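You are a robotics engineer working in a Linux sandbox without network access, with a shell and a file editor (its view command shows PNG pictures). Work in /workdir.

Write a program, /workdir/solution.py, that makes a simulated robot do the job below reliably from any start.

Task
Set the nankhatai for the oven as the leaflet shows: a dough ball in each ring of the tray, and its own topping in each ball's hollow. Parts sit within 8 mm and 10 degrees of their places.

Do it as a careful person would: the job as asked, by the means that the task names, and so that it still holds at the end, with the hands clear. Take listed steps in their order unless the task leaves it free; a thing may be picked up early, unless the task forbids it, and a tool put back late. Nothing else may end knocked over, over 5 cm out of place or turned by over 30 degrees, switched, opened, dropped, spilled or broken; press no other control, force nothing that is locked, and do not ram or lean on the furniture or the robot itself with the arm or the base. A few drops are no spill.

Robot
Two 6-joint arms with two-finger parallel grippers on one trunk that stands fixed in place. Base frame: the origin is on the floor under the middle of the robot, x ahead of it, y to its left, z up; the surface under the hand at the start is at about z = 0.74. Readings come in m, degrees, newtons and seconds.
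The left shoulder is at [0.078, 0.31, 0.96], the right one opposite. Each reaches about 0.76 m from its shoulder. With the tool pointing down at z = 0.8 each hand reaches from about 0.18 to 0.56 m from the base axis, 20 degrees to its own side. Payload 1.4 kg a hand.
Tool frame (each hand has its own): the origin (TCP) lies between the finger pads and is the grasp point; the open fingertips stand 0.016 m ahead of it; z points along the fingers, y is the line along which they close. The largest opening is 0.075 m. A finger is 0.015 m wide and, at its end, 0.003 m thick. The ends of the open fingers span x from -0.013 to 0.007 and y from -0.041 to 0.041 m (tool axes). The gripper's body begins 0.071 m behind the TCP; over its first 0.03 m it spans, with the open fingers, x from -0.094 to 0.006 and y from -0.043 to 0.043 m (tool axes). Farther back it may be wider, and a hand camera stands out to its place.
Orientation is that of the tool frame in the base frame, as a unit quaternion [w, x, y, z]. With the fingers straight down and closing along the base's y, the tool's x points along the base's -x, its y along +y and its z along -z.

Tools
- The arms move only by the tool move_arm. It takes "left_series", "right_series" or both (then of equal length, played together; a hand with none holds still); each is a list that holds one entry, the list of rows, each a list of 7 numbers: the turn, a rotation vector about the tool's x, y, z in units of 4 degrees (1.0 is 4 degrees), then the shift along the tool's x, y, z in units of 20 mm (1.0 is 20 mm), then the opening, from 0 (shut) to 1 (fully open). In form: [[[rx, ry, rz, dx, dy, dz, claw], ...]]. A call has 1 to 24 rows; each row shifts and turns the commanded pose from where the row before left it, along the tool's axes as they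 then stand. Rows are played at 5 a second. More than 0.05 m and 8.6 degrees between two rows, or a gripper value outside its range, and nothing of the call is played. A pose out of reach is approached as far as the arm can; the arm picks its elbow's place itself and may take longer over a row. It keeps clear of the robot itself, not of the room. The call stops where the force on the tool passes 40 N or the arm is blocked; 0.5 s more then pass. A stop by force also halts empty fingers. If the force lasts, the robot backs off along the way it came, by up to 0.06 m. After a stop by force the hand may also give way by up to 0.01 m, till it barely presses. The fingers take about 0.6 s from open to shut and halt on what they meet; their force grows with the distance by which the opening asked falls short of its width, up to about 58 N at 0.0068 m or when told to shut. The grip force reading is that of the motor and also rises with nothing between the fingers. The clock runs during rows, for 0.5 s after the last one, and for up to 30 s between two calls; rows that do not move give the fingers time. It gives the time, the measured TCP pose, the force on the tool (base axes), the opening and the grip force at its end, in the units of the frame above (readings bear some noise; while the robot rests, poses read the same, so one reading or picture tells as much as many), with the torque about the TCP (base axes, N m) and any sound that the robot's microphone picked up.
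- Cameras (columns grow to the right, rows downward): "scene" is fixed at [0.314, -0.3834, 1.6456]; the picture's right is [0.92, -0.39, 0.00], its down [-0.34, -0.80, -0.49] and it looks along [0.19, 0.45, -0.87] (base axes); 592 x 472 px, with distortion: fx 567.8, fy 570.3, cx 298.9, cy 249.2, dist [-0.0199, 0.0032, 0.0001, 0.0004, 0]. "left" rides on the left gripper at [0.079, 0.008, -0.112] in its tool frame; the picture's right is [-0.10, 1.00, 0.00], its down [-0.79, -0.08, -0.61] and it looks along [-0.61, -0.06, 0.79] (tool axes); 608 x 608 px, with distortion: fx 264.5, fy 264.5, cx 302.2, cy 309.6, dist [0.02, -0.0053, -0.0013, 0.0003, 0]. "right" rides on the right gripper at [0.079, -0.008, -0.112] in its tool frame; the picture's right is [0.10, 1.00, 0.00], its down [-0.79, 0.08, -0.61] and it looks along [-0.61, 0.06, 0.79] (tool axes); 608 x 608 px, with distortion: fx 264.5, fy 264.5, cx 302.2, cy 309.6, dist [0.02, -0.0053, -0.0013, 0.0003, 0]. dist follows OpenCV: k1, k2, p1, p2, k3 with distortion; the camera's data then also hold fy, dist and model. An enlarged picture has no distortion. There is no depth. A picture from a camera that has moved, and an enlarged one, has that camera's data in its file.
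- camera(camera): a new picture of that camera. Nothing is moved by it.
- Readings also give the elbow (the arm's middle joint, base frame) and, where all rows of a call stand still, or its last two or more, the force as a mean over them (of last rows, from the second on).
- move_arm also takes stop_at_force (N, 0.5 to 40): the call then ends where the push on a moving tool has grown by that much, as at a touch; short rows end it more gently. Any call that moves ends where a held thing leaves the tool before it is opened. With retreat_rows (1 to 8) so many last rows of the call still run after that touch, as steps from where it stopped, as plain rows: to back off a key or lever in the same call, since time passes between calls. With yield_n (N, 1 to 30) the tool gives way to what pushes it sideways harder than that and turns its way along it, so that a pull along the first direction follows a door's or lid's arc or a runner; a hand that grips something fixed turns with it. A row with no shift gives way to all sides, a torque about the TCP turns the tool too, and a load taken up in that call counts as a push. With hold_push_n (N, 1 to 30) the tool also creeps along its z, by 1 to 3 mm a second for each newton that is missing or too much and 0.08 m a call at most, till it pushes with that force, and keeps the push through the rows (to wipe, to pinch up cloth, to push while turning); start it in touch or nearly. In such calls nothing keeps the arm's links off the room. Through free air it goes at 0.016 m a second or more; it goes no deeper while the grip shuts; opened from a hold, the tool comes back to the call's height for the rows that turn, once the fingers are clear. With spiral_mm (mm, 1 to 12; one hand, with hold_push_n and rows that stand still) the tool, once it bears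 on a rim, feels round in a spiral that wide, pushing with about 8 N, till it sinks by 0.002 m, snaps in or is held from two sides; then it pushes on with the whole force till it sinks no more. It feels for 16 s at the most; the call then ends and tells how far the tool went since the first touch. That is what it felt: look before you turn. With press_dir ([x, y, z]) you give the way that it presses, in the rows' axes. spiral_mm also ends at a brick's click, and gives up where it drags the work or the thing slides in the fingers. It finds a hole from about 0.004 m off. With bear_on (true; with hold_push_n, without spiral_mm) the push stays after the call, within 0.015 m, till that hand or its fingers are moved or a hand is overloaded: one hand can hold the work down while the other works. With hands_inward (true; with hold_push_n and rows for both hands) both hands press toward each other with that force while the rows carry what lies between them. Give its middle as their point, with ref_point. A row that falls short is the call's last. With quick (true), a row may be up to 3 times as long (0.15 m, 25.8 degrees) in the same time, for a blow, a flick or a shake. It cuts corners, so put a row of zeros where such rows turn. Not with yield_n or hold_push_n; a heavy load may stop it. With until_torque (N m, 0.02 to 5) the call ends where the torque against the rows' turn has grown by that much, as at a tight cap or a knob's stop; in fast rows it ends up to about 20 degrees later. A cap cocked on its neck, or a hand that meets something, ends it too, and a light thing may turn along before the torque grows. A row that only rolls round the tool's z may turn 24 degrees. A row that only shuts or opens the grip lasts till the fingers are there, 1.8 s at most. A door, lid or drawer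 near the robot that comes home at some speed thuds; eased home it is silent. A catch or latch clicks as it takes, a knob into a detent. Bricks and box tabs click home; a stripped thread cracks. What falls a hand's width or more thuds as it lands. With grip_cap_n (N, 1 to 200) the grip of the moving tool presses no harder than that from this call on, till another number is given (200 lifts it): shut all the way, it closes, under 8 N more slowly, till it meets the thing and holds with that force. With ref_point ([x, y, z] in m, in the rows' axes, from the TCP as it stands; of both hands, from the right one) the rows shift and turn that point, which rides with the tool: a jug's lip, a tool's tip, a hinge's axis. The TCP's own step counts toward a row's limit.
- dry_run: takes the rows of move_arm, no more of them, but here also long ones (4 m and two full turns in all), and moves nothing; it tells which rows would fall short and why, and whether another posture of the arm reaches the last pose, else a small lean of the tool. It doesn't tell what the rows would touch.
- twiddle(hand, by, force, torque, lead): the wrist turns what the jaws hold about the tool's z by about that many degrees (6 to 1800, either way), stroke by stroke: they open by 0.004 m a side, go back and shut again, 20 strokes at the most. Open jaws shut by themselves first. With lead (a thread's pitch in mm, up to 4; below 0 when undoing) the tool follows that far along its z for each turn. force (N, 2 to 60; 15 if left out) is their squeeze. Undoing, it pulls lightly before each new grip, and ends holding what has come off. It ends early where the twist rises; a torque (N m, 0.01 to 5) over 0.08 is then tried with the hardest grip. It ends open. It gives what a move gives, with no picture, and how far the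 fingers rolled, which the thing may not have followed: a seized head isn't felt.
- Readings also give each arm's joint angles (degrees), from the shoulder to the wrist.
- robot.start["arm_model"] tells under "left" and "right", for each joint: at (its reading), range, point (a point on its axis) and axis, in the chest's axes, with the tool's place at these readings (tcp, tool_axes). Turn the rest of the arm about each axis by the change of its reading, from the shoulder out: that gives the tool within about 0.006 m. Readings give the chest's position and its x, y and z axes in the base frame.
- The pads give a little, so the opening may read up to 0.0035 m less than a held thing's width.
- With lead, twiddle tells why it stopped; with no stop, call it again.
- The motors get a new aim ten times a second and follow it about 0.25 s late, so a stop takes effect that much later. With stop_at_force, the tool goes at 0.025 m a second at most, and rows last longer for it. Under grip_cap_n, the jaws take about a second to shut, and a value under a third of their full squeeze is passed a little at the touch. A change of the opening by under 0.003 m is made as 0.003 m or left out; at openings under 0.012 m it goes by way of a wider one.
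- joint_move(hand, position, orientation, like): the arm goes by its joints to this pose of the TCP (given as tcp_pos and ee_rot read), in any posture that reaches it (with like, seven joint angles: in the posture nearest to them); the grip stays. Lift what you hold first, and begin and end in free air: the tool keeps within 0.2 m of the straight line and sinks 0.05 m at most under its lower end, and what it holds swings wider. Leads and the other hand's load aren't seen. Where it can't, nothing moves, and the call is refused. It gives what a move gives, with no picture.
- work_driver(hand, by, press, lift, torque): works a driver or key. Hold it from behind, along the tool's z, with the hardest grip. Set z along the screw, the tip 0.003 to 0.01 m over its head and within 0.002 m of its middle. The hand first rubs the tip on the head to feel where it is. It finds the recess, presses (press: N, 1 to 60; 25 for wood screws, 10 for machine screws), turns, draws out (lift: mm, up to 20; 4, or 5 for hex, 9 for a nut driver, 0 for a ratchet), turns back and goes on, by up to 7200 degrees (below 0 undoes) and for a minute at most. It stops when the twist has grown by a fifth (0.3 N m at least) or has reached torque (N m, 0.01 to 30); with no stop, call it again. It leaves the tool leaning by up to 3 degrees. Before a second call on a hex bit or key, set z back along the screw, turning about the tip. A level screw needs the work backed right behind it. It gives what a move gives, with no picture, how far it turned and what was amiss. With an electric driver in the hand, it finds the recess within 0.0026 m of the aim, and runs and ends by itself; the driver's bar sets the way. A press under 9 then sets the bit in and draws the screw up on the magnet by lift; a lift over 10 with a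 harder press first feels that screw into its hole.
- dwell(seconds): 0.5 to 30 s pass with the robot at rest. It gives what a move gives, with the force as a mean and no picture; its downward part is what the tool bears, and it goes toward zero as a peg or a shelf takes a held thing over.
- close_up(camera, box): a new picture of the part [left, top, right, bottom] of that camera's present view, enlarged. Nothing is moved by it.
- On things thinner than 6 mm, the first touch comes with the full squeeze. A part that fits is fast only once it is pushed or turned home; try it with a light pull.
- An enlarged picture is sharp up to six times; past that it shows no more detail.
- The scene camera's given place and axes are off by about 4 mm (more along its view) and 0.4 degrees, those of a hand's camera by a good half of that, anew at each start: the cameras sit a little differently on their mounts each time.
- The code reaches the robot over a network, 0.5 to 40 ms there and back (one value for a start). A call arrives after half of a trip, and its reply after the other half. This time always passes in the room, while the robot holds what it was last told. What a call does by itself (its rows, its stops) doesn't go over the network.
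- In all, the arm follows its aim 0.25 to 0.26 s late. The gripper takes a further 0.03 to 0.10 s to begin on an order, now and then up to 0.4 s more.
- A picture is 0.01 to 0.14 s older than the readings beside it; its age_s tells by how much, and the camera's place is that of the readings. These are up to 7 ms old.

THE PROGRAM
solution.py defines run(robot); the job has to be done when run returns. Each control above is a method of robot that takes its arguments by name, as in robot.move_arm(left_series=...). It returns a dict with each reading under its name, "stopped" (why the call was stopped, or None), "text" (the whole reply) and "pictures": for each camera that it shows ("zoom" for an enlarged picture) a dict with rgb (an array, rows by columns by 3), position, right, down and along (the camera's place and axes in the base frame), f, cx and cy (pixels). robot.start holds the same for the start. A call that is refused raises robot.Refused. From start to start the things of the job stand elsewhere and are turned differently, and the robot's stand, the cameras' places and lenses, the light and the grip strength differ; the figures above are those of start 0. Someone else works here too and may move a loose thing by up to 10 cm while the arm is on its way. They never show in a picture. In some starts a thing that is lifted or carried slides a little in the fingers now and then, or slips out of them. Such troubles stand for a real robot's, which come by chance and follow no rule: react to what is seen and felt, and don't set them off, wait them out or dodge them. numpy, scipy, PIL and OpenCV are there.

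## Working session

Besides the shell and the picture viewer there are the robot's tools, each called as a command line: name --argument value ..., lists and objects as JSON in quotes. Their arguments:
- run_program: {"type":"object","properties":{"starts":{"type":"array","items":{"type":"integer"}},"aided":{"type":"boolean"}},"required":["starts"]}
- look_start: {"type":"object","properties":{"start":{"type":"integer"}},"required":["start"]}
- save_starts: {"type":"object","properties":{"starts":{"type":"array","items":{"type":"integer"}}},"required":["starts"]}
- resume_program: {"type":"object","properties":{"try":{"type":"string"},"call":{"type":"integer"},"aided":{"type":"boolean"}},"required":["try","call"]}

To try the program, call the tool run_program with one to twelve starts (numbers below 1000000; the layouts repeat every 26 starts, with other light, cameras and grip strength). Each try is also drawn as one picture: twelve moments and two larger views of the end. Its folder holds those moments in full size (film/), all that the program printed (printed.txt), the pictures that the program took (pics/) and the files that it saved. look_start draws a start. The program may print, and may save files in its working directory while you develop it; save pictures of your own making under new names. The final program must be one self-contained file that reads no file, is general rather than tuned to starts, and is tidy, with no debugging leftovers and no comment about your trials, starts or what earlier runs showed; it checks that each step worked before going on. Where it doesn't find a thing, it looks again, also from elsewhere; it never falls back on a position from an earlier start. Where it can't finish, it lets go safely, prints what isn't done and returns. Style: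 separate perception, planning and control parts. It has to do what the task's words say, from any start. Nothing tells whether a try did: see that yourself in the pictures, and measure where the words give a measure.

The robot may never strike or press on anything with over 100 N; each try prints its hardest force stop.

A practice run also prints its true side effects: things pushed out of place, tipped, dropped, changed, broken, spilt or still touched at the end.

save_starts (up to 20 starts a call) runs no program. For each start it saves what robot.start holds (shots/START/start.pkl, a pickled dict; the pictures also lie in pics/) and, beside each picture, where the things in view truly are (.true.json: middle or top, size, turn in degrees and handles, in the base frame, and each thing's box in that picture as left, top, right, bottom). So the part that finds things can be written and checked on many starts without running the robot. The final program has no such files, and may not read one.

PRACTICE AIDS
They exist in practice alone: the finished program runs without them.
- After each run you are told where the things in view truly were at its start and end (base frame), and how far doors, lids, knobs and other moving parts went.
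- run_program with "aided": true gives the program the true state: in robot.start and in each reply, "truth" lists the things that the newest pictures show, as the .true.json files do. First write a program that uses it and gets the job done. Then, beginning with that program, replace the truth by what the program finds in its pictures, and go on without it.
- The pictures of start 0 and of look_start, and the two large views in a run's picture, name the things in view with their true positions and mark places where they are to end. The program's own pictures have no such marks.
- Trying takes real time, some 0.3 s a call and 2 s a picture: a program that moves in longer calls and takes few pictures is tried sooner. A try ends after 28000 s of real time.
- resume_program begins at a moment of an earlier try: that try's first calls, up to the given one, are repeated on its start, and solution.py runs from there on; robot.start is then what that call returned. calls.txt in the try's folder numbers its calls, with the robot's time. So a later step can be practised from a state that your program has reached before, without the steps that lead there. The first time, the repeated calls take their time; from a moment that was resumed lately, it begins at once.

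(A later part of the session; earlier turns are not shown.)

```bash
cd /workdir; cat src/d_percept2.py src/d_percept3.py
```

```text
# ---- Colours ------------------------------------------------------------------------

def tint(colours):
    return -np.diff(np.log(colours + 4), axis=-1)


def tint_distances(colours, cast):
    """How far colours are from each material's."""
    u, v = np.moveaxis(tint(colours) - cast.astype(np.float32), -1, 0)
    distances = {}
    for name, ((u0, v0), (u1, v1)) in TINTS.items():
        du, dv = u1 - u0, v1 - v0
        share = np.clip(((u - u0) * du + (v - v0) * dv) / (du * du + dv * dv), 0, 1)
        distances[name] = np.hypot(u - u0 - share * du, v - v0 - share * dv)
    return distances


def likeness(distances, name):
    """From 0 to 1: over a half where a colour is nearer to this material's than to any other."""
    alike = BROWNS if name in BROWNS else {name}
    own, rival = distances[name], np.min([distances[other] for other in TINTS if other not in alike], 0)
    return np.clip(0.5 + (rival - own) / (rival + own + 0.02), 0, 1)


# ---- The exact pose of a part -------------------------------------------------------

SPOKES = heading(np.linspace(0, 2 * np.pi, 90, endpoint=False))[:, :2]
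FINE_SPOKES = heading(np.linspace(0, 2 * np.pi, 240, endpoint=False))[:, :2]
PATCH_CELL = 0.1 * MM


@dataclass
class Outline:
    """A part's outline in a plane through it that faces the camera."""

    plane: np.ndarray
    distance: float
    points: np.ndarray
    normals: np.ndarray
    patch: np.ndarray       # the picture in that plane

    @property
    def eye(self):
        return apply(self.plane, [0, 0, -self.distance])


def facing(eye, point):
    along = unit(point - eye)
    right = unit(np.cross(along, [0.001, 0, 1]))
    return frame(np.column_stack([right, np.cross(along, right), along]), point)


def best_loop(score, stiffness):
    """The smooth closed path with the best sum over an array of spokes by radii."""
    radii = np.arange(score.shape[1])
    cost = stiffness * (radii[:, None] - radii) ** 2
    total, sources = np.zeros(len(radii)), []
    for spoke in range(-15, len(score) + 15):
        options = total[:, None] - cost
        sources.append(options.argmax(0))
        total = options[sources[-1], radii] + score[spoke % len(score)]
    path = [total.argmax()]
    for source in sources[:0:-1]:
        path.append(source[path[-1]])
    return np.array(path[::-1][15:-15])


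def trace_outline(picture, kind, guess):
    """The outline of a part of this kind that shows near a guessed place, or None."""
    size = SHAPES[kind].radius
    cells = int((size + 5 * MM) / PATCH_CELL)
    square = PATCH_CELL * np.dstack([*np.meshgrid(*2 * [np.arange(-cells, cells + 1)]), np.zeros(2 * [2 * cells + 1])])
    plane, coarse = facing(picture.eye, guess), 1.3 * square[::5, ::5]
    colours = cv2.blur(picture.sample(apply(plane, coarse)), (2, 2))
    alike, middle = coarse[likeness(tint_distances(colours, picture.cast), kind) > 0.5], np.zeros(3)
    for _ in range(8):
        near = alike[length(alike - middle) < size + MM]
        if len(near) < 60:
            return None
        middle = near.mean(0)
    plane = facing(picture.eye, apply(plane, middle))
    patch = picture.sample(apply(plane, square))

    radii = np.arange(0.2 * size, size + 4 * MM, 0.08 * MM)
    polar = (SPOKES[:, None] * radii[:, None] / PATCH_CELL + cells).astype(np.float32)
    colours = cv2.remap(cv2.GaussianBlur(patch, (0, 0), 1.2), polar, None, cv2.INTER_LINEAR)
    alike = np.cumsum(np.pad(likeness(tint_distances(colours, picture.cast), kind), ((0, 0), (15, 15)), "edge"), 1)
    ending = (2 * alike[:, 15:-15] - alike[:, :-30] - alike[:, 30:]) / 15
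    colours = cv2.GaussianBlur(np.sqrt(cv2.remap(patch, polar, None, cv2.INTER_LINEAR) + 4), (0, 1), 1.2)
    edge = length(np.gradient(colours, axis=1))
    path = best_loop(ending + 0.8 * edge / (edge + 0.1), 0.12 * (0.08 * MM / (radii * 2 * np.pi / len(SPOKES))) ** 2)
    points = SPOKES * radii[path][:, None]
    normals = unit(np.roll(points, -3, 0) - np.roll(points, 3, 0))[:, ::-1] * [1, -1]
    clear = ending[np.arange(len(path)), path] > 0.3
    if clear.mean() < 0.45:
        return None
    return Outline(plane, length(plane[:3, 3] - picture.eye), points[clear], normals[clear], patch)


def trial_rotations(shape):
    """Rotations spread over all the ways in which a part can lie."""
    if not shape.is_round:
        yaw, pitch, roll = combinations(*(DEG * np.arange(*steps) for steps in ((0, 360, 15), (-60, 61, 20), (0, 360, 30))))
        return turn(2, yaw) @ turn(1, pitch) @ turn(0, roll)
    count = 1700 if shape is CHERRY else 200
    return turn(2, 2.39996 * np.arange(count)) @ turn(1, np.arccos(np.linspace(1, -1, count)))


def match_roughly(shape, outline, rotations):
    """How badly the part's outline matches under each rotation, and where its middle then shows."""
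    points, normals = outline.points[::3], outline.normals[::3]
    reach = ((normals @ outline.plane[:3, :2].T @ rotations).astype(np.float32) @ shape.corners.T.astype(np.float32))
    gaps = (points * normals).sum(1) - reach.max(-1)
    middles = gaps @ np.linalg.pinv(normals).T
    return np.log1p(((gaps - middles @ normals.T) / (0.4 * MM)) ** 2).mean(1), middles


def match_cherry(outline, rotations):
    """How well a cherry's rim and sharp edges show under each rotation, and where its middle then shows.

    Reflections hide its colour near the rim, so the traced outline only tells where to search.
    """
    middles = match_roughly(CHERRY, outline, rotations)[1]
    down, right = np.gradient(cv2.GaussianBlur(np.sqrt(outline.patch + 4), (0, 0), 1.3), axis=(0, 1))
    edges = np.array([length(np.cos(angle) * right + np.sin(angle) * down) for angle in np.arange(8) * np.pi / 8])
    grain, side = np.median(edges), len(down)
    edges = np.array([cv2.dilate(np.maximum(edge - cv2.GaussianBlur(edge, (0, 0), 3), 0), disc(1)) for edge in edges])
    edges = (edges / (edges + 1.5 * grain + 0.005)).ravel()
    shifts = np.column_stack(combinations(*2 * [np.arange(-8, 9, 2)]))

    def strength(points, normals, weights):
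        flat = (points[..., :2] + middles[:, None]) * outline.distance / (outline.distance + points[..., 2:])
        column, row = np.moveaxis(np.clip(np.rint(flat / PATCH_CELL).astype(int) + side // 2, 8, side - 9), -1, 0)
        cells = (np.rint(bearing(normals) * 8 / np.pi).astype(int) % 8 * side + row) * side + column
        return np.einsum("rp,rps->rs", weights, edges[cells[..., None] + shifts @ [1, side]] - 0.27) / len(spokes)

    spokes = heading(np.linspace(0, 2 * np.pi, 24, endpoint=False))
    local = frame(outline.plane[:3, :3].T @ rotations)
    corners = apply(local, CHERRY.corners)
    rim = np.take_along_axis(corners, (corners @ spokes.T).argmax(1)[..., None], 1)
    score = strength(rim, spokes, np.ones(rim.shape[:2])) - 0.001 * (shifts ** 2).sum(1)
    for radius, height, *slopes in CHERRY_CREASES:
        away = np.max([apply(local, np.cos(slope) * spokes + np.sin(slope) * UP)[..., 2] for slope in slopes], 0)
        normals = np.cross(apply(local, np.cross(UP, spokes)), UP)
        score += 1.5 * strength(apply(local, radius * spokes + height * UP), normals, np.clip(-4 * away - 0.3, 0, 1))
    return score.max(1), middles + PATCH_CELL * shifts[score.argmax(1)]


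def refine_pose(shape, outlines, pose, prior, spread, steps):
    """Fits a pose to outlines; all but the last may be shifted a little. Gives it, its cost and its misfit.

    The pose is held to `prior` with these six spreads.
    """
    count, noise = len(outlines), 0.12 * MM
    stiffness = np.r_[spread, [0.7 * MM] * (2 * count - 2), [0.03 * MM] * 2, [0.06 * MM] * count] ** -2
    slack = np.zeros(3 * count)     # each outline's shift, then each one's swelling
    for _ in range(steps):
        slopes, gaps = [], []
        for number, outline in enumerate(outlines):
            shift = slice(2 * number, 2 * number + 2)
            local = apply(inverse(outline.plane) @ pose, shape.corners)
            flat = local[:, :2] * outline.distance / (outline.distance + local[:, 2:]) + slack[shift]
            reach = FINE_SPOKES @ flat.T
            beyond = outline.points @ FINE_SPOKES.T - reach.max(1)
            side = beyond.argmax(1)
            normals = FINE_SPOKES[side]
            points = apply(outline.plane, np.column_stack([outline.points, local[reach.argmax(1)[side], 2]]))
            pushes = np.column_stack([normals, -(normals * outline.points).sum(1) / outline.distance]) @ outline.plane[:3, :3].T
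            own = np.zeros((len(side), 3 * count))
            own[:, shift], own[:, 2 * count + number] = normals, 1
            slopes.append(np.hstack([pushes, np.cross(points - pose[:3, 3], pushes), own]))
            gaps.append(beyond.max(1) - slack[2 * count + number])
        slopes, gaps = np.vstack(slopes), np.concatenate(gaps)
        weights, state = 0.5 / (noise ** 2 + gaps ** 2), np.r_[difference(prior, pose), slack]
        change = np.linalg.solve((slopes.T * weights) @ slopes + np.diag(stiffness + np.r_[[0] * 3, [20] * 3, 0 * slack]),
                                 slopes.T @ (weights * gaps) - stiffness * state)
        pose, slack = nudged(pose, change[:6]), slack + change[6:]
    return pose, 0.5 * np.log1p((gaps / noise) ** 2).sum() + stiffness @ state ** 2, np.percentile(abs(gaps), 60) / noise


def lies_differently(shape, poses, pose):
    """The angle by which poses of a part are turned from one pose; a round part's own turn does not count."""
    if shape.is_round:
        return np.arccos(np.clip(poses[..., :3, 2] @ pose[:3, 2], -1, 1))
    return length(rotation_between(pose, poses))


@dataclass
class Fit:
    pose: np.ndarray
    matches: bool       # the outlines are those of such a part
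    lead: float         # by how much it beats the best fit that lies another way


def fit_cherry(outlines, rotations, costs, guess, spread):
    scores, middles = map(np.array, zip(*(match_cherry(outline, rotations) for outline in outlines)))
    costs = costs - 2 * scores.sum(0)
    best = costs.argmin()
    stiffness, pull = np.diag(spread[:3] ** -2), guess[:3, 3] * spread[:3] ** -2
    for outline, middle in zip(outlines, middles[:, best]):
        point = apply(outline.plane, np.r_[middle, 0])
        along = unit(point - outline.eye)
        across = (np.eye(3) - np.outer(along, along)) / (0.1 * MM if outline is outlines[-1] else 0.7 * MM) ** 2
        stiffness, pull = stiffness + across, pull + across @ point
    pose = frame(rotations[best], np.linalg.solve(stiffness, pull))
    others = costs[lies_differently(CHERRY, rotations, pose) > 25 * DEG]
    return Fit(pose, scores[:, best].mean() > 0.15, 30 * (others.min() - costs[best]))


def fit_part(shape, outlines, guess, spread=None):
    """The pose that explains a part's outlines best. Without six spreads round the guess, it may lie any way."""
    free = spread is None
    spread = np.r_[[8 * MM] * 3, [10.0] * 3] if free else spread
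    rotations = np.concatenate([trial_rotations(shape), guess[None, :3, :3]])
    costs = 0.05 * (lies_differently(shape, rotations, guess) / spread[3]) ** 2
    if shape is CHERRY:
        return fit_cherry(outlines, rotations, costs, guess, spread)
    costs = costs + sum(match_roughly(shape, outline, rotations)[0] for outline in outlines)
    starts = []
    for start in frame(rotations[np.argsort(costs)[:200]], guess[:3, 3]):
        if len(starts) < 4 and (not starts or lies_differently(shape, np.array(starts), start).min() > 35 * DEG):
            starts.append(start)
    if free and not shape.is_round:
        starts += list(starts[0] @ frame(turn(0, DEG * np.arange(0, 360, 30)) @ turn(2, [[0], [np.pi]])).reshape(-1, 4, 4))
    fits = [refine_pose(shape, outlines, start, start if free else guess, spread, 12) for start in starts + [guess]]
    pose, cost, misfit = min(fits, key=lambda fit: fit[1])
    others = [fit[1] for fit in fits if lies_differently(shape, fit[0], pose) > 25 * DEG]
    return Fit(pose, misfit < 1.5, min(others, default=np.inf) - cost)


# ---- What lies where on the table ---------------------------------------------------

TABLE = Grid((0.1, -0.55), (0.8, 0.85))
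MATERIALS = list(TINTS)


def in_sight(mount, points, opening=OPEN):
    """Whether the hand's camera sees these points of the tool's frame, past the gripper."""
    local = apply(inverse(mount), points)
    inside = (abs(local[..., :2]) < 1.08 * local[..., 2:]).all(-1)
    way = points - mount[:3, 3]
    for x, end in ((0.008, 0.02), (-0.02, 0.006), (-0.055, -0.05)):
        share = (x - mount[0, 3]) / np.minimum(way[..., 0], -1e-6)
        y, z = abs(mount[1, 3] + share * way[..., 1]), mount[2, 3] + share * way[..., 2]
        finger = (z < end) & (y > opening / 2 - 2 * MM) & (y < opening / 2 + 12 * MM)
        inside &= ~((share < 1) & (finger | ((z < -0.062) & (y < 0.065))))
    return inside


class TableView:
    """What material a hand's camera sees at the places of the table that it sees well."""

    def __init__(self, picture, mount, opening):
        self.picture, self.eye = picture, picture.eye
        colours = cv2.GaussianBlur(picture.rgb, (0, 0), 0.7)
        self.labels = np.argmin(list(tint_distances(colours, picture.cast).values()), 0).astype(np.uint8)
        self.light = colours.sum(-1)
        self._tool, self._mount, self._opening = picture.pose @ inverse(mount), mount, opening
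        reach = min(1.45 * (self.eye[2] - TABLE_Z), 0.36)
        (top, bottom), (left, right) = TABLE.cells(self.eye + reach * np.array([[-1], [1]]))
        self.window = np.s_[top:bottom, left:right]
        self.grid = Grid(TABLE.place((top, left)), TABLE.place((bottom - 0.5, right - 0.5)))

    def shows(self, points):
        way = self.eye - points
        return (in_sight(self._mount, apply(inverse(self._tool), points), self._opening)
                & (unit(way)[..., 2] > 0.57) & (length(way) < 0.45))

    def level(self, z):
        """The materials (-1 where none is seen) and the brightness of the window's cells at one height."""
        points = self.grid.points(z)
        pixels = self.picture.project(points).astype(np.float32)
        labels, light = (cv2.remap(image, pixels, None, cv2.INTER_NEAREST) for image in (self.labels, self.light))
        return np.where(self.shows(points) & (light > 0), labels.astype(int), -1), light

    def share(self, kind, centre):
        """The share of a part's disc that has its colour if it lies there; None if that is out of sight."""
        spokes = SHAPES[kind].height * heading(np.linspace(0, 2 * np.pi, 12, endpoint=False))
        points = apply(facing(self.eye, centre), np.vstack([spokes * size for size in (0.15, 0.35, 0.55)]))
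        if not self.shows(centre + 2 * (points - centre)).all():
            return None
        pixels = self.picture.project(points)[None].astype(np.float32)
        return is_material(cv2.remap(self.labels, pixels, None, cv2.INTER_NEAREST), kind).mean()


def is_material(labels, *names):
    names = set(names) | (BROWNS if BROWNS & set(names) else set())
    return np.isin(labels, [MATERIALS.index(name) for name in names])


def morph(mask, operation, radius):
    """Opens, closes, widens or narrows a mask of the table's cells by a radius."""
    def widen(cells):
        return cv2.distanceTransform((~cells).astype(np.uint8), cv2.DIST_L2, 5) <= radius / TABLE.cell

    def narrow(cells):
        return ~widen(~cells)

    for step in {"widen": [widen], "narrow": [narrow], "open": [narrow, widen], "close": [widen, narrow]}[operation]:
        mask = step(mask)
    return mask


def inside_plate(pose, size, points):
    """How far points lie inside the outline of a level plate with rounded corners."""
    local = abs(apply(inverse(pose), points)[..., :2]) - np.asarray(size) / 2 + 10 * MM
    return 10 * MM - length(np.maximum(local, 0)) - np.minimum(local.max(-1), 0)


def spot_parts(view, tray):
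    """Candidates for parts in one view, as (score, kind, a point on the ray to it)."""
    labels, _ = view.level(RIM_Z)
    points, seen = view.grid.points(RIM_Z), labels >= 0
    on_liner = view.eye + (points - view.eye) * (LINER_Z - view.eye[2]) / (RIM_Z - view.eye[2])
    border = abs(inside_plate(tray, LINER_SIZE, on_liner) - 3 * MM) < 5 * MM
    found = []
    for kind, shape in SHAPES.items():
        alike = is_material(labels, kind)
        if kind == "cherry":    # glare on its flat side looks pink
            alike |= is_material(labels, "rose") & morph(morph(alike, "open", MM), "close", 8 * MM)
        inner, outer = (15, 27) if shape is BALL else (6.5, 15) if shape is CHERRY else (4.5, 17)
        if kind == "almond":    # the liner's border has its colour
            alike &= ~border | morph(alike, "open", 5 * MM)
        score = cv2.GaussianBlur(band_mean(alike, 0, inner) - 1.5 * band_mean(alike, outer, outer + 5), (0, 0), inner / 2)
        peaks = (score > 0.4) & (score == cv2.dilate(score, np.ones(2 * [int(2 * inner) + 9], np.uint8)))
        for cell in np.argwhere(peaks & morph(seen, "narrow", shape.radius)):
            near = alike & (length(points - points[tuple(cell)]) < shape.radius + 3 * MM)
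            if near.any():
                found.append((float(score[tuple(cell)]), kind, points[near].mean(0)))
    return sorted(found, key=lambda candidate: -candidate[0])


def map_table(views, tray):
    """The boards, as (pose, size), and a mask of the cells that something else stands on."""
    votes = {name: np.zeros(TABLE.shape, np.float32) for name in ("seen", "white", "blue", "other")}
    for view in views:
        (low, low_light), (high, high_light) = view.level(TABLE_Z), view.level(BOARD_Z)
        bright = np.minimum(2 * low_light, high_light) > 0.75 * np.median(low_light[is_material(low, "wood", "liner")])
        weight = ((low >= 0) & (high >= 0)) / length(view.grid.points(TABLE_Z) - view.eye) ** 4
        for name, mask in (("seen", True), ("white", is_material(low, "grey") & is_material(high, "grey") & bright),
                           ("blue", is_material(low, "blue") & is_material(high, "blue")),
                           ("other", is_material(low, "grey", "rose", "cherry", "cocoa"))):
            votes[name][view.window] += weight * mask
    points = TABLE.points(TABLE_Z)
    free = inside_plate(tray, TRAY_SIZE, points) < -2 * MM
    boards = []
    for colour in ("white", "blue"):
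        mask = morph((votes[colour] > 0.5 * votes["seen"]) & free, "open", 2 * MM)
        solid = np.zeros(TABLE.shape, np.uint8)
        cv2.drawContours(solid, cv2.findContours(mask.astype(np.uint8), cv2.RETR_EXTERNAL, cv2.CHAIN_APPROX_NONE)[0], -1, 1, -1)
        count, labels, stats, _ = cv2.connectedComponentsWithStats(morph(solid > 0, "open", 25 * MM).astype(np.uint8))
        near = [n for n in range(1, count) if points[labels == n][:, 0].mean() < tray[0, 3] + 0.1]
        if near:
            cells = np.argwhere(labels == max(near, key=lambda n: stats[n, cv2.CC_STAT_AREA]))
            centre, size, angle = cv2.minAreaRect(cells.astype(np.float32))
            boards.append((frame(turn(2, angle * DEG), [*TABLE.place(centre), BOARD_Z]), TABLE.cell * np.array(size) + MM))
            free &= inside_plate(*boards[-1], points) < -3 * MM
    other = morph((votes["other"] > 0.6 * votes["seen"]) & free, "close", 2 * MM)
    return boards, morph(other, "open", 24 * MM)
```

```bash
cd /workdir; cat src/f_plan.py src/g_control.py; cat /tmp/terrain.txt; cat dev/exp6.py
```

```text
# ======================================================================================
# Planning
# ======================================================================================

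# A finger's outline in the tool's x and z, from the camera side round its end to the far side.
FINGER_OUTLINE = MM * np.array([
    [7, -60], [7, -40], [7, -25], [7, -12], [7, -4], [7, 2], [7, 6], [7, 10], [6.5, 13], [5.5, 16], [2.7, 16],
    [0, 16], [-2.7, 16], [-5.5, 16], [-8, 13.7], [-10.5, 11.3], [-13, 9], [-15.5, 5.5], [-18, 2], [-22, -5],
    [-27, -14], [-34, -26], [-43, -42], [-54, -60]])
HAND_BODY = np.vstack([
    np.column_stack(combinations(np.linspace(-0.094, 0.006, 6), np.linspace(-0.045, 0.045, 5), [-0.071])),
    np.column_stack(combinations([-0.1, 0.012], [-0.05, 0.0, 0.05], [-0.105])),
    np.column_stack(combinations([0.03, 0.06, 0.08, 0.1], [-0.024, 0.0, 0.024], [-0.1])),
    np.column_stack(combinations([0.1], [-0.024, 0.0, 0.024], [-0.125])),
    np.column_stack(combinations([-0.11, 0.02], [-0.065, 0.065], [-0.19]))])
GLIMPSE_CLEARANCE, TRAVEL_CLEARANCE = 16 * MM, 12 * MM


def finger_points(*openings):
    """Points on both faces of both fingers at these openings, in the tool's frame."""
    x, z = FINGER_OUTLINE.T
    thickness = np.interp(z, MM * np.array([-70, 0, 16]), MM * np.array([8, 5.5, 3]))
    return np.vstack([np.column_stack([x, side * (opening / 2 + face * thickness), z])
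                      for opening in openings for side in (-1, 1) for face in (0, 1)])


def hand_points(opening):
    return np.vstack([finger_points(opening), HAND_BODY])


def in_workspace(poses):
    """Whether the hand stays clear of the leaflet behind the tray and of what lies beside the table."""
    x, y, z = np.moveaxis(apply(poses, HAND_BODY), -1, 0)
    return ((x < 0.685 + 0.25 * (z - TABLE_Z)) & (x > 0.14) & (y > -0.46)).all(-1)


def travel_effort(model, joints, poses):
    return abs(model.joints_for(poses) - joints).max(-1)


def viewpoints(model, target, distances, terrain, rng, count=5000):
    """Poses that the arm can safely take with a target in plain view of its camera."""
    azimuth = bearing(target - model.foot)
    rotations = hand_rotation(azimuth + DEG * np.clip(rng.normal(0, 50, count), -105, 105),
                              DEG * rng.uniform(-28, 44, count), DEG * rng.uniform(-15, 15, count))
    rays = turn(1, -DEG * rng.uniform(2, 36, count)) @ turn(0, DEG * rng.normal(0, 15, count)) @ UP
    seen = model.mount[:3, 3] + rays * rng.uniform(*distances, (count, 1))
    poses = frame(rotations, target - (rotations @ seen[..., None])[..., 0])
    poses = poses[(model.reach_margin(poses) > 4 * DEG) & in_workspace(poses)]
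    return poses[terrain.clearance(poses, hand_points(OPEN), 15 * MM) > GLIMPSE_CLEARANCE]


def share_in_sight(model, poses, centre, radius):
    """The share of a level circle that the camera sees from each pose."""
    spokes = heading(np.linspace(0, 2 * np.pi, 16, endpoint=False))
    circle = centre + radius * np.vstack([spokes, spokes[::2] / 2])
    return in_sight(model.mount, apply(inverse(poses), circle)).mean(-1)


def plan_overview(model, joints, centre, radius, terrain, rng):
    """A pose from which the camera looks down on a patch of the table, or None."""
    poses = viewpoints(model, centre, (max(0.15, 1.4 * radius), 0.45), terrain, rng)
    if not len(poses):
        return None
    way = apply(poses, model.mount[:3, 3]) - centre
    merit = (6 * share_in_sight(model, poses, centre, radius) + 2 * unit(way)[:, 2] - 2 * length(way)
             - 0.15 * travel_effort(model, joints, poses))
    return poses[merit.argmax()]


def plan_close_look(model, joints, target, earlier, terrain, rng):
    """A pose for a close look at a thing, from another side than the earlier directions, or None."""
    poses = viewpoints(model, target, (0.12, 0.27), terrain, rng)
    eyes = apply(poses, model.mount[:3, 3])
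    good = (share_in_sight(model, poses, target, 0.028) == 1) & terrain.is_visible(target, eyes)
    if not good.any():
        return None
    poses, way = poses[good], eyes[good] - target
    if earlier:
        novelty = np.minimum(np.arccos(np.clip(unit(way) @ np.array(earlier).T, -1, 1)).min(1), 60 * DEG)
    else:
        novelty = np.minimum(np.arcsin(unit(way)[:, 2]), 70 * DEG)
    return poses[(novelty - 2.5 * length(way) - 0.2 * travel_effort(model, joints, poses)).argmax()]


def plan_calibration_view(model, joints, tray, terrain, rng, count=6000):
    """A working posture unlike those sighted so far from which the camera sees most of the rings, or None."""
    tips = np.column_stack([rng.uniform(0.27, 0.64, count), -model.sign * rng.uniform(-0.15, 0.55, count),
                            rng.uniform(0.81, 0.88, count) + (0.04 if len(model.sightings) < 2 else 0)])
    rotations = hand_rotation(bearing(tips - model.foot) + DEG * np.clip(rng.normal(0, 50, count), -100, 100),
                              DEG * rng.uniform(-25, 42, count), DEG * rng.uniform(-12, 12, count))
    poses = frame(rotations, tips - rotations @ FINGERTIP)
    poses = poses[(model.reach_margin(poses) > DEG * (20 if len(model.sightings) < 3 else 6)) & in_workspace(poses)]
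    poses = poses[terrain.clearance(poses, hand_points(OPEN), 15 * MM) > GLIMPSE_CLEARANCE]
    rings = apply(tray, RINGS)
    way = apply(poses, model.mount[:3, 3])[:, None] - rings
    sharp = way[..., 2] / length(way) ** 2 > 1.25
    seen = (in_sight(model.mount, apply(inverse(poses), rings)) & sharp).sum(1)
    poses = poses[seen >= min(seen.max(initial=0), 8 if len(model.sightings) < 2 else 5)]
    if not len(poses):
        return None
    done = np.array([sighting[0] for sighting in model.sightings] or [joints])
    novelty = length((model.joints_for(poses)[:, None] - done) * [2, 1, 1, 1, 1, 0.5]).min(1)
    return poses[(np.minimum(novelty, 1.5) - 0.15 * travel_effort(model, joints, poses)).argmax()]


def eased(steps):
    """Shares of a way, from the first step to the last, that start and end gently."""
    share = np.arange(1, steps + 1) / steps
    return 0.3 * share + 0.7 * share * share * (3 - 2 * share)


def plan_travel(model, start, goal, terrain, points):
    """Joints along a way between two poses that keeps `points` of the tool's frame over the terrain."""
    first, last = model.joints_for(start), model.joints_for(goal)
    extent = difference(start, goal)
    steps = int(np.ceil(max(2, length(extent[:3]) / 0.026, length(extent[3:]) / (5 * DEG), abs(last - first).max() / (5.5 * DEG))))
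    poses = model.tool_pose(first + (last - first) * eased(steps)[:, None], 0.0)
    lift = np.maximum(TRAVEL_CLEARANCE - terrain.clearance(poses, points, 15 * MM), 0)
    apart = abs(np.arange(steps)[:, None] - np.arange(steps))
    lift = np.maximum((lift - 5 * MM * np.maximum(apart - 1, 0)).max(1), 0)
    return model.joints_for(np.concatenate([shifted(poses, lift[:, None] * UP), goal[None]]))


def plan_glide(model, start, goal, play, stride=6 * MM):
    """Joints along the straight way between two poses."""
    extent = difference(start, goal)
    steps = int(np.ceil(max(1, length(extent[:3]) / stride, length(extent[3:]) / (2 * DEG))))
    return model.joints_for(np.array([nudged(start, share * extent) for share in eased(steps)]), play)


# ======================================================================================
# Control
# ======================================================================================

ROW_TURN, ROW_SHIFT, MOST_ROWS = 4 * DEG, 20 * MM, 24
JOINT_FRICTION = DEG * np.array([0.2, 0.7, 0.35, 0.25, 0.33, 0.3])      # by how much a sliding joint trails its aim
LAST_STRETCH = DEG * np.array([0, 1.5, -1.6, 0.95, 0, 0])       # a short way down on which no lifting joint sticks
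GRIP_FORCE = 4.0        # well under what dents the dough


class Blocked(Exception):
    """The robot stopped a move."""


class Arm:
    """Moves one arm so that its fingers really get where they are sent, and works its camera."""

    def __init__(self, robot, side):
        self.robot, self.side = robot, side
        self.model = ArmModel(side)
        self.play = np.zeros(6)             # which side of its gear play each joint lies on
        self.way = np.zeros(6)              # which way each joint was last driven
        self.droop = np.zeros(6)            # reading less aim, apart from friction
        self.claw = 1.0
        self.joints = None
        self._read(robot.start)
        self.aim = self.joints

    @property
    def pose(self):
        return self.model.tool_pose(self.joints, self.play)

    def picture(self):
        data = self.robot.camera(camera=self.side)["pictures"][self.side]
        self._lens = Picture(data, self.model.camera_pose(self.joints, self.play))
        return self._lens

    def close_up(self, centre, radius):
        """An enlarged picture of a ball-shaped part of the room, or None if that is out of view."""
        self._lens.pose = self.model.camera_pose(self.joints, self.play)
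        pixels = self._lens.project(centre + radius * np.vstack([np.eye(3), -np.eye(3)]))
        middle, size = self._lens.project(centre), self._lens.rgb.shape[0]
        if (middle < 0).any() or (middle > size).any():
            return None
        half = np.clip(abs(pixels - middle).max(), size / 12, size / 2)
        middle = np.clip(middle, half, size - half)
        box = [int(edge) for edge in np.r_[middle - half, middle + half]]
        return Picture(self.robot.close_up(camera=self.side, box=box)["pictures"]["zoom"], self._lens.pose)

    def set_opening(self, opening):
        """Opens the fingers so far; 0 shuts them gently on what lies between them."""
        self.claw = float(np.clip(opening / OPEN, 0, 1))
        self._send([self.aim] * (3 if opening else 6), grip_cap_n=GRIP_FORCE)

    def travel(self, goal, terrain, load=np.zeros((0, 3)), opening=None):
        """Goes to a pose over everything on the table; `load` gives points of a held thing."""
        points = np.vstack([hand_points(self.opening), load])
        if opening is not None:
            self.claw = float(opening / OPEN)
            points = np.vstack([points, finger_points(opening)])
        self._follow(plan_travel(self.model, self.pose, goal, terrain, points))

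    def glide(self, goal):
        self._follow(plan_glide(self.model, self.pose, goal, self.play))

    def settle(self, goal, sideways=1.2 * MM, above=0.8 * MM, below=0.8 * MM):
        """Brings the fingertips down to a pose, again and again until they are within the given bounds."""
        target = apply(goal, FINGERTIP)
        for _ in range(8):
            joints = self.model.joints_for(goal, self.play)
            if abs(joints[0] - self.joints[0]) < 0.3 * DEG:     # the wrist makes small steps sideways better
                joints[0] = self.joints[0]
            tips = apply(self.model.tool_pose(joints + 1e-4 * np.eye(6) * [0, 1, 1, 1, 1, 0], self.play), FINGERTIP)
            joints = joints + np.linalg.pinv((tips - tips[0]).T / 1e-4, 0.01) @ (target - tips[0])
            run_up = joints - LAST_STRETCH
            path = plan_glide(self.model, self.pose, self.model.tool_pose(run_up, self.play), self.play)
            self._follow([*path[:-1], run_up, run_up, joints - LAST_STRETCH / 2, joints], still=2)
            miss = apply(self.pose, FINGERTIP) - target
            if length(miss[:2]) < sideways and -below < miss[2] < above:
                return True
        return False

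    def _follow(self, path, still=2):
        """Drives the joint readings along a path, aiming ahead of each by its friction."""
        before, aim, aims = self.joints, self.aim, []
        driven = np.zeros(6, bool)
        for joints in path:
            moving = abs(joints - before) > 0.06 * DEG
            self.way = np.where(moving, np.sign(joints - before), self.way)
            aim = np.where(moving, joints - self.droop + JOINT_FRICTION * self.way, aim)
            before, driven = np.where(moving, joints, before), driven | moving
            aims.append(aim)
        self._send(aims + [aim] * still)
        self.droop = self.droop + 0.5 * driven * (self.joints - before)

    def _send(self, aims, **options):
        """Plays the rows that take the robot's commanded pose through the poses of these joint aims."""
        rows, pose = [], self.model.forward(self.aim)
        for goal in self.model.forward(np.array(aims)):
            extent = difference(pose, goal)
            parts = int(max(length(extent[:3]) / 0.045, length(extent[3:]) / (8 * DEG))) + 1
            for _ in range(parts):
                shift, twist = (extent / parts).reshape(2, 3) @ pose[:3, :3]
                rows.append([*map(float, twist / ROW_TURN), *map(float, shift / ROW_SHIFT), self.claw])
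                pose = nudged(pose, extent / parts)
        for first in range(0, len(rows), MOST_ROWS):
            reply = self.robot.move_arm(**{self.side + "_series": [rows[first:first + MOST_ROWS]]}, **options)
            self._read(reply)
            if reply["stopped"]:
                self.aim = self.joints
                raise Blocked(reply["stopped"])
        self.aim = aims[-1]

    def _read(self, reply):
        """Takes in a reply; the tool's pose refines the coarsely rounded joint angles."""
        joints = DEG * np.array(reply[self.side + "_joint angles"], float)[[0, 1, 3, 4, 5, 6]]
        w, *xyz = reply[self.side + "_ee_rot"]
        read = frame(Rotation.from_quat([*xyz, w]).as_matrix(), reply[self.side + "_tcp_pos"])
        pose, weights = self.model.forward(joints), np.array([5, 5, 5, 0.8, 0.8, 0.8])
        slopes = (difference(pose, self.model.forward(joints + 1e-4 * np.eye(6))) * weights).T / 1e-4
        joints = joints + np.linalg.solve(slopes.T @ slopes + np.eye(6), slopes.T @ (difference(pose, read) * weights))
        if self.joints is not None:
            self.play = np.clip(self.play + (joints - self.joints) / GEAR_PLAY, -1, 1)
        self.joints, self.opening = joints, reply[self.side + "_grip_width"]

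class Terrain:
    """How high things stand over each place of the table."""

    grid = Grid((0.1, -0.55), (0.8, 0.85))

    def __init__(self, level=TABLE_Z):
        self.heights = np.full(self.grid.shape, level, np.float32)
        self._widened = {}

    def add(self, points):
        """Raises the terrain to a dense cloud of points."""
        np.maximum.at(self.heights, self.grid.cells(points), points[..., 2].astype(np.float32))
        self._widened = {}

    def height(self, points, margin=0.0):
        """The greatest height within `margin` of each point."""
        if margin not in self._widened:
            self._widened[margin] = cv2.dilate(self.heights, disc(margin / self.grid.cell))
        return self._widened[margin][self.grid.cells(points)]

    def clearance(self, poses, points, margin):
        """How far each pose may sink before one of its points comes within `margin` of something."""
        placed = apply(poses, points)
        return (placed[..., 2] - self.height(placed, margin)).min(-1)

    def is_visible(self, target, eyes):
        """Whether nothing stands between a target and each of the eyes."""
        rays = target + unit(eyes - target)[:, None] * np.arange(0.026, 0.1, 0.003)[:, None]
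        return (rays[..., 2] - self.height(rays, 8 * MM) > 6 * MM).all(-1)



import pickle
class Tap:
    def __init__(s,robot): s.r=robot;s.start=robot.start;s.Refused=robot.Refused;s.last=None
    def __getattr__(s,n):
        def f(**k):
            s.last=getattr(s.r,n)(**k);return s.last
        return f
def pack(p):
    d={k:v for k,v in p.items() if k!='rgb'};d['png']=cv2.imencode('.png',p['rgb'])[1];return d
def run(robot):
    robot=Tap(robot)
    rng=np.random.default_rng(0);LOG=dict(views=[],cal={},over=[],scene=[],tips=[])
    arms={h:Arm(robot,h) for h in ('left','right')};flat=Terrain(0.79)
    rest={'left':frame(hand_rotation(35*DEG,0),[0.25,0.45,0.88]),'right':frame(hand_rotation(-5*DEG,0),[0.28,-0.32,0.88])}
    for h,a in arms.items(): a.travel(rest[h],flat)
    rep=robot.camera(camera='scene');sc=Picture(rep['pictures']['scene']);tray,cnt=search_tray(sc);tray=measure_tray(sc,tray)
    LOG['scene'].append(dict(pic=pack(rep['pictures']['scene']),truth=rep['truth']))
    tt=[t for t in rep['truth'] if 'tray' in t['name']][0];print('tray',cnt,None if tray is None else (tray[:2,3]-tt['centre'][:2])*1000)
    tray=tray_pose(*tt['centre'][:2],tt['yaw']*DEG);LOG['tray']=tray
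    for h,a in arms.items():
        m=a.model;err=[]
        for i in range(10):
            a.travel(plan_calibration_view(m,a.joints,tray,flat,rng),flat);p=a.picture();P=p.pose;f=sight_camera(p,tray)
            if f is None: err.append(-1);continue
            tip=inverse(m.mount)[:3,3];err.append(length(apply(P,tip)-apply(f[0],tip))*1000);m.learn(a.joints,a.play,*f)
        print(h,np.round(err,1))
        a.travel(frame(hand_rotation(bearing(np.array([0.3,-m.sign*0.15,0])-m.foot),0),[0.3,-m.sign*0.15,0.84]),flat)
        mount=frame(m._camera[:3,:3],m.nominal_mount[:3,3]);W=[];A=[]
        for w in (0.06,0.04,0.02):
            a.set_opening(w);p=a.close_up(apply(a.pose,FINGERTIP),0.045);p.pose=mount;ap=find_finger_apexes(p,a.opening)
            LOG['tips'].append(dict(h=h,pic=pack(robot.last['pictures']['zoom']),pose=mount,w=a.opening))
            if ap is None: print('no apex',w);continue
            W.append(a.opening);A.append(ap)
        if len(W)>1:
            m.mount=camera_on_fingers(mount,np.array(W),np.array(A));A=np.array(A);print(' mount',np.round(m.mount[:3,3]*1000,2),'model',np.round(m._camera[:3,3]*1000,2),np.round((A[:,1,1]-A[:,0,1]-W)*1000,2))
        a.set_opening(OPEN);LOG['cal'][h]=dict(err=m._errors,mount=m.mount,sight=m.sightings)
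        centres=[tray[:3,3]+[0,0.29,0],tray[:3,3]+[-0.05,0.2,0],tray[:3,3]] if h=='left' else [tray[:3,3]+[0,-0.27,0],tray[:3,3]+[-0.08,-0.2,0],tray[:3,3]+[0.02,-0.35,0]]
        things=[]
        for c in centres:
            a.travel(plan_overview(m,a.joints,c,0.17,flat,rng),flat);rep=robot.camera(camera=h)
            LOG['over'].append(dict(h=h,pic=pack(rep['pictures'][h]),pose=m.camera_pose(a.joints,a.play),tool=a.pose,truth=rep['truth']))
            tr=rep['truth']
            for box in ([0,0,304,304],[304,0,608,304],[152,152,456,456],[0,200,304,504],[304,200,608,504]):
                tr=tr+robot.close_up(camera=h,box=box)['truth']
            LOG['over'][-1]['truth']=tr
            for t in tr:
                if not any(length(np.array(u['centre'])-t['centre'])<0.004 for u in things): things.append(t)
        things=[t for t in things if ('ball' in t['name'])==(h=='left') and 'tray' not in t['name']]
        if h=='left': things=[t for i,t in enumerate(things) if t['tilt']>3 or t['centre'][2]<0.755 or i%3==0]
        low=Terrain(0.768)
        for t in things:
            dirs=[];c=np.array(t['centre'])
            for k in range(3 if h=='left' else 4):
                T=plan_close_look(m,a.joints,c,dirs,low,rng) if h=='left' else plan_close_look(m,a.joints,c,dirs,Terrain(0.762),rng)
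                if T is None: print('no look',t['name'],c);break
                a.travel(T,low);p=a.close_up(c,0.03 if h=='left' else 0.022)
                dirs.append(unit(p.pose[:3,3]-c));near=[u for u in robot.last['truth'] if u['name']==t['name'] and length(np.array(u['centre'])-c)<0.01]
                LOG['views'].append(dict(h=h,t=near[0] if near else None,id=tuple(t['centre']),pic=pack(robot.last['pictures']['zoom']),pose=p.pose,tool=a.pose))
        a.travel(rest[h],flat)
    pickle.dump(LOG,open('log.pkl','wb'))
```

```bash
cd /workdir; cat dev/common.py dev/data.py dev/util.py dev/t_over.py dev/t_fit.py; ls runs | tail -30; ls shots | head -40
```

```text
import sys,pickle,json,time,glob
sys.path.insert(0,'/workdir/dev')
exec(''.join(open(f).read() for f in sorted(glob.glob('/workdir/src/*.py'))))
from util import loadpic,save,scat
np.set_printoptions(precision=2,suppress=True,linewidth=220,floatmode='fixed',sign=' ')
def unpack(p):
    d=dict(p)
    if 'png' in d: d['rgb']=cv2.imdecode(d['png'],1)
    return d
def kind_of(n):
    for k in ('cardamom','rose','cocoa','almond','cherry','pistachio'):
        if k in n: return k
def load_items(pattern='../runs/013_start*/log.pkl'):
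    out=[]
    for f in sorted(glob.glob(pattern)):
        s=int(f.split('start')[1].split('/')[0]);L=pickle.load(open(f,'rb'));G={}
        for v in L['views']:
            if v['t'] is not None: G.setdefault(v['id'],[]).append(v)
        for vs in G.values(): out.append(dict(s=s,t=vs[0]['t'],kind=kind_of(vs[0]['t']['name']),views=vs))
    return out
def pic_of(v): return Picture(unpack(v['pic']),v['pose'])
def chip(p,c,r,n=200):
    a=unit(c-p.pose[:3,3]);u=unit(np.cross(a,UP+[1e-3,0,0]));w=np.cross(a,u);s=np.linspace(-r,r,n)
    return p.sample(c+s[None,:,None]*u+s[:,None,None]*w),np.degrees(np.arcsin(-a[2]))
LIN=pickle.load(open('lin.pkl','rb'))
def pic2(i,v): return Picture(unpack(v['pic']),shifted(v['pose'],0.002*UP),LIN[i['s'],v['h']])
import json,cv2,numpy as np,pickle
def loadpic(f):
    f=f.replace('.png','')
    d=json.load(open(f+'.json'))
    for k in ['position','right','down','along','dist']:
        if k in d: d[k]=np.array(d[k],float)
    d['rgb']=cv2.imread(f+'.png')[:,:,::-1].copy()
    return d
def proj(p,X):
    R=np.array([p['right'],p['down'],p['along']]);c=(np.asarray(X)-p['position'])@R.T
    x=c[...,0]/c[...,2];y=c[...,1]/c[...,2]
    k1,k2,p1,p2,k3=p.get('dist',np.zeros(5));r=x*x+y*y;g=1+k1*r+k2*r*r+k3*r**3
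    xd=x*g+2*p1*x*y+p2*(r+2*x*x);yd=y*g+p1*(r+2*y*y)+2*p2*x*y
    return np.stack([p['f']*xd+p['cx'],p.get('fy',p['f'])*yd+p['cy']],-1)
def ortho(p,x0,x1,y0,y1,z,res=0.0005):
    xs=np.arange(x1,x0,-res);ys=np.arange(y1,y0,-res)
    X,Y=np.meshgrid(xs,ys,indexing='ij');uv=proj(p,np.stack([X,Y,np.full_like(X,z)],-1)).astype(np.float32)
    return cv2.remap(p['rgb'],uv[...,0],uv[...,1],cv2.INTER_LINEAR),xs,ys
def save(n,im): cv2.imwrite('/workdir/viz/'+n+'.png',np.ascontiguousarray(im[:,:,::-1]) if im.ndim==3 else im)
def scat(x,y,c=None,title='',w=300,h=240):
    im=np.full((h,w,3),255,np.uint8);x=np.asarray(x,float);y=np.asarray(y,float);x0,x1,y0,y1=x.min(),x.max(),y.min(),y.max()
    for i in range(len(x)):
        col=(0,0,0) if c is None else ((220,0,0) if c[i]>0 else (0,0,220))
        cv2.circle(im,(int(40+(x[i]-x0)/(x1-x0+1e-9)*(w-50)),int(h-20-(y[i]-y0)/(y1-y0+1e-9)*(h-40))),2,col,-1)
    for t,p in((f'{y1:.2f}',(0,24)),(f'{y0:.2f}',(0,h-20)),(f'{x0:.2f}',(35,h-4)),(f'{x1:.2f}',(w-45,h-4)),(title,(90,12))): cv2.putText(im,t,p,0,0.4,(0,0,0))
    cv2.rectangle(im,(0,0),(w-1,h-1),(150,150,150));return im
exec(open('common.py').read());exec(open('data.py').read())
ims=[]
for f in sorted(glob.glob('../runs/013_start*/log.pkl')):
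    s=int(f.split('start')[1].split('/')[0]);L=pickle.load(open(f,'rb'));tray=shifted(L['tray'],(LINER_Z-L['tray'][2,3])*UP);V=[];T=[];t0=time.time()
    for o in L['over']:
        V.append(TableView(pic2(dict(s=s),o),L['cal'][o['h']]['mount'],OPEN))
        for t in o['truth']:
            if 'tray' not in t['name'] and not any(length(np.array(u['centre'])-t['centre'])<0.004 for u in T): T.append(t)
    t1=time.time();boards,other=map_table(V,tray);t2=time.time()
    im=np.zeros(TABLE.shape+(3,),np.float32);w=np.zeros(TABLE.shape)+1e-9
    for v in V:
        P=v.grid.points(BOARD_Z);k=v.shows(P)/length(P-v.eye)**8;im[v.window]+=v.picture.sample(P)*k[...,None];w[v.window]+=k
    im=(im/w[...,None]).astype(np.uint8).copy();P=TABLE.points(TABLE_Z)
    for b in boards+[(tray,TRAY_SIZE)]: im[abs(inside_plate(*b,P))<0.0006]=(0,255,255)
    im[other&~morph(other,'narrow',2*MM)]=(255,0,255);hit={};false=[]
    for v in V:
        for sc,k,p in spot_parts(v,tray):
            c=TABLE.cells(p);cv2.circle(im,(int(c[1]),int(c[0])),24 if SHAPES[k] is BALL else 13,(255,255,255),1)
            m=[(length(at_height(v.eye,p,t['centre'][2])-t['centre']),n) for n,t in enumerate(T) if kind_of(t['name'])==k];d,n=min(m,default=(1,0))
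            if d<0.012: hit.setdefault(n,[]).append((sc,d))
            elif not other[c]: false.append(f'{k[:4]}{p[:2]}{sc:.2f}')
    print(s,[(np.round(b[1]*1000,1).tolist(),round(bearing(b[0][:3,0])/DEG)) for b in boards],'t %.1f %.1f %.1f'%(t1-t0,t2-t1,time.time()-t2),len(T),'missed',[(t['name'],t['centre']) for n,t in enumerate(T) if n not in hit],'minscore %.2f maxerr %.1f'%(min(max(h)[0] for h in hit.values()),1000*max(d for h in hit.values() for _,d in h)));print('   false',false)
    ims.append(cv2.resize(im[150:,:][::-1,::-1],None,fx=0.66,fy=0.66,interpolation=cv2.INTER_AREA))
save('a',np.vstack([np.hstack(ims[k:k+2]) for k in range(0,8,2)]))
exec(open('common.py').read());exec(open('data.py').read())
I=load_items();rng=np.random.default_rng(0)
for i in I:
    if i['kind'] not in sys.argv[1].split(','): continue
    t=i['t'];c=np.array(t['centre']);g=c+rng.normal(0,0.002,3);t0=time.time()
    O=[trace_outline(pic2(i,v),i['kind'],g) for v in i['views']];sh=SHAPES[i['kind']];t1=time.time()-t0
    out=f"{i['s']:2d} {i['kind'][:4]} t{t['tilt']:3d} {''.join('x' if o is None else '.' for o in O)}";O=[o for o in O if o]
    for n in range(1,min(len(O),3)+1):
        t0=time.time();f=fit_part(sh,O[:n],frame(position=g));dt=tilt(f.pose)/DEG-t['tilt']
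        out+=f" | dt{dt:4.0f} "+('' if sh.is_round else f"dy{wrap(bearing(f.pose[:3,0])-t['yaw']*DEG)/DEG:4.0f} ")+f"dz{(f.pose[2,3]-c[2])*1000:4.1f} L{min(f.lead,99):3.0f}{'' if f.matches else ' BAD'}"
    print(out,'%.1fs'%(time.time()-t0))
002_start1
004_start2
005_start0
006_start1
006_start10
006_start2
007_start1
007_start18
008_start0
008_start2
008_start22
008_start3
009_start22
009_start8
010_start8
011_start8
012_start1
012_start8
013_start11
013_start17
013_start19
013_start2
013_start21
013_start23
013_start24
013_start7
0
1
10
11
12
13
14
15
16
17
18
19
2
20
21
22
23
24
25
3
4
5
6
7
8
9
```

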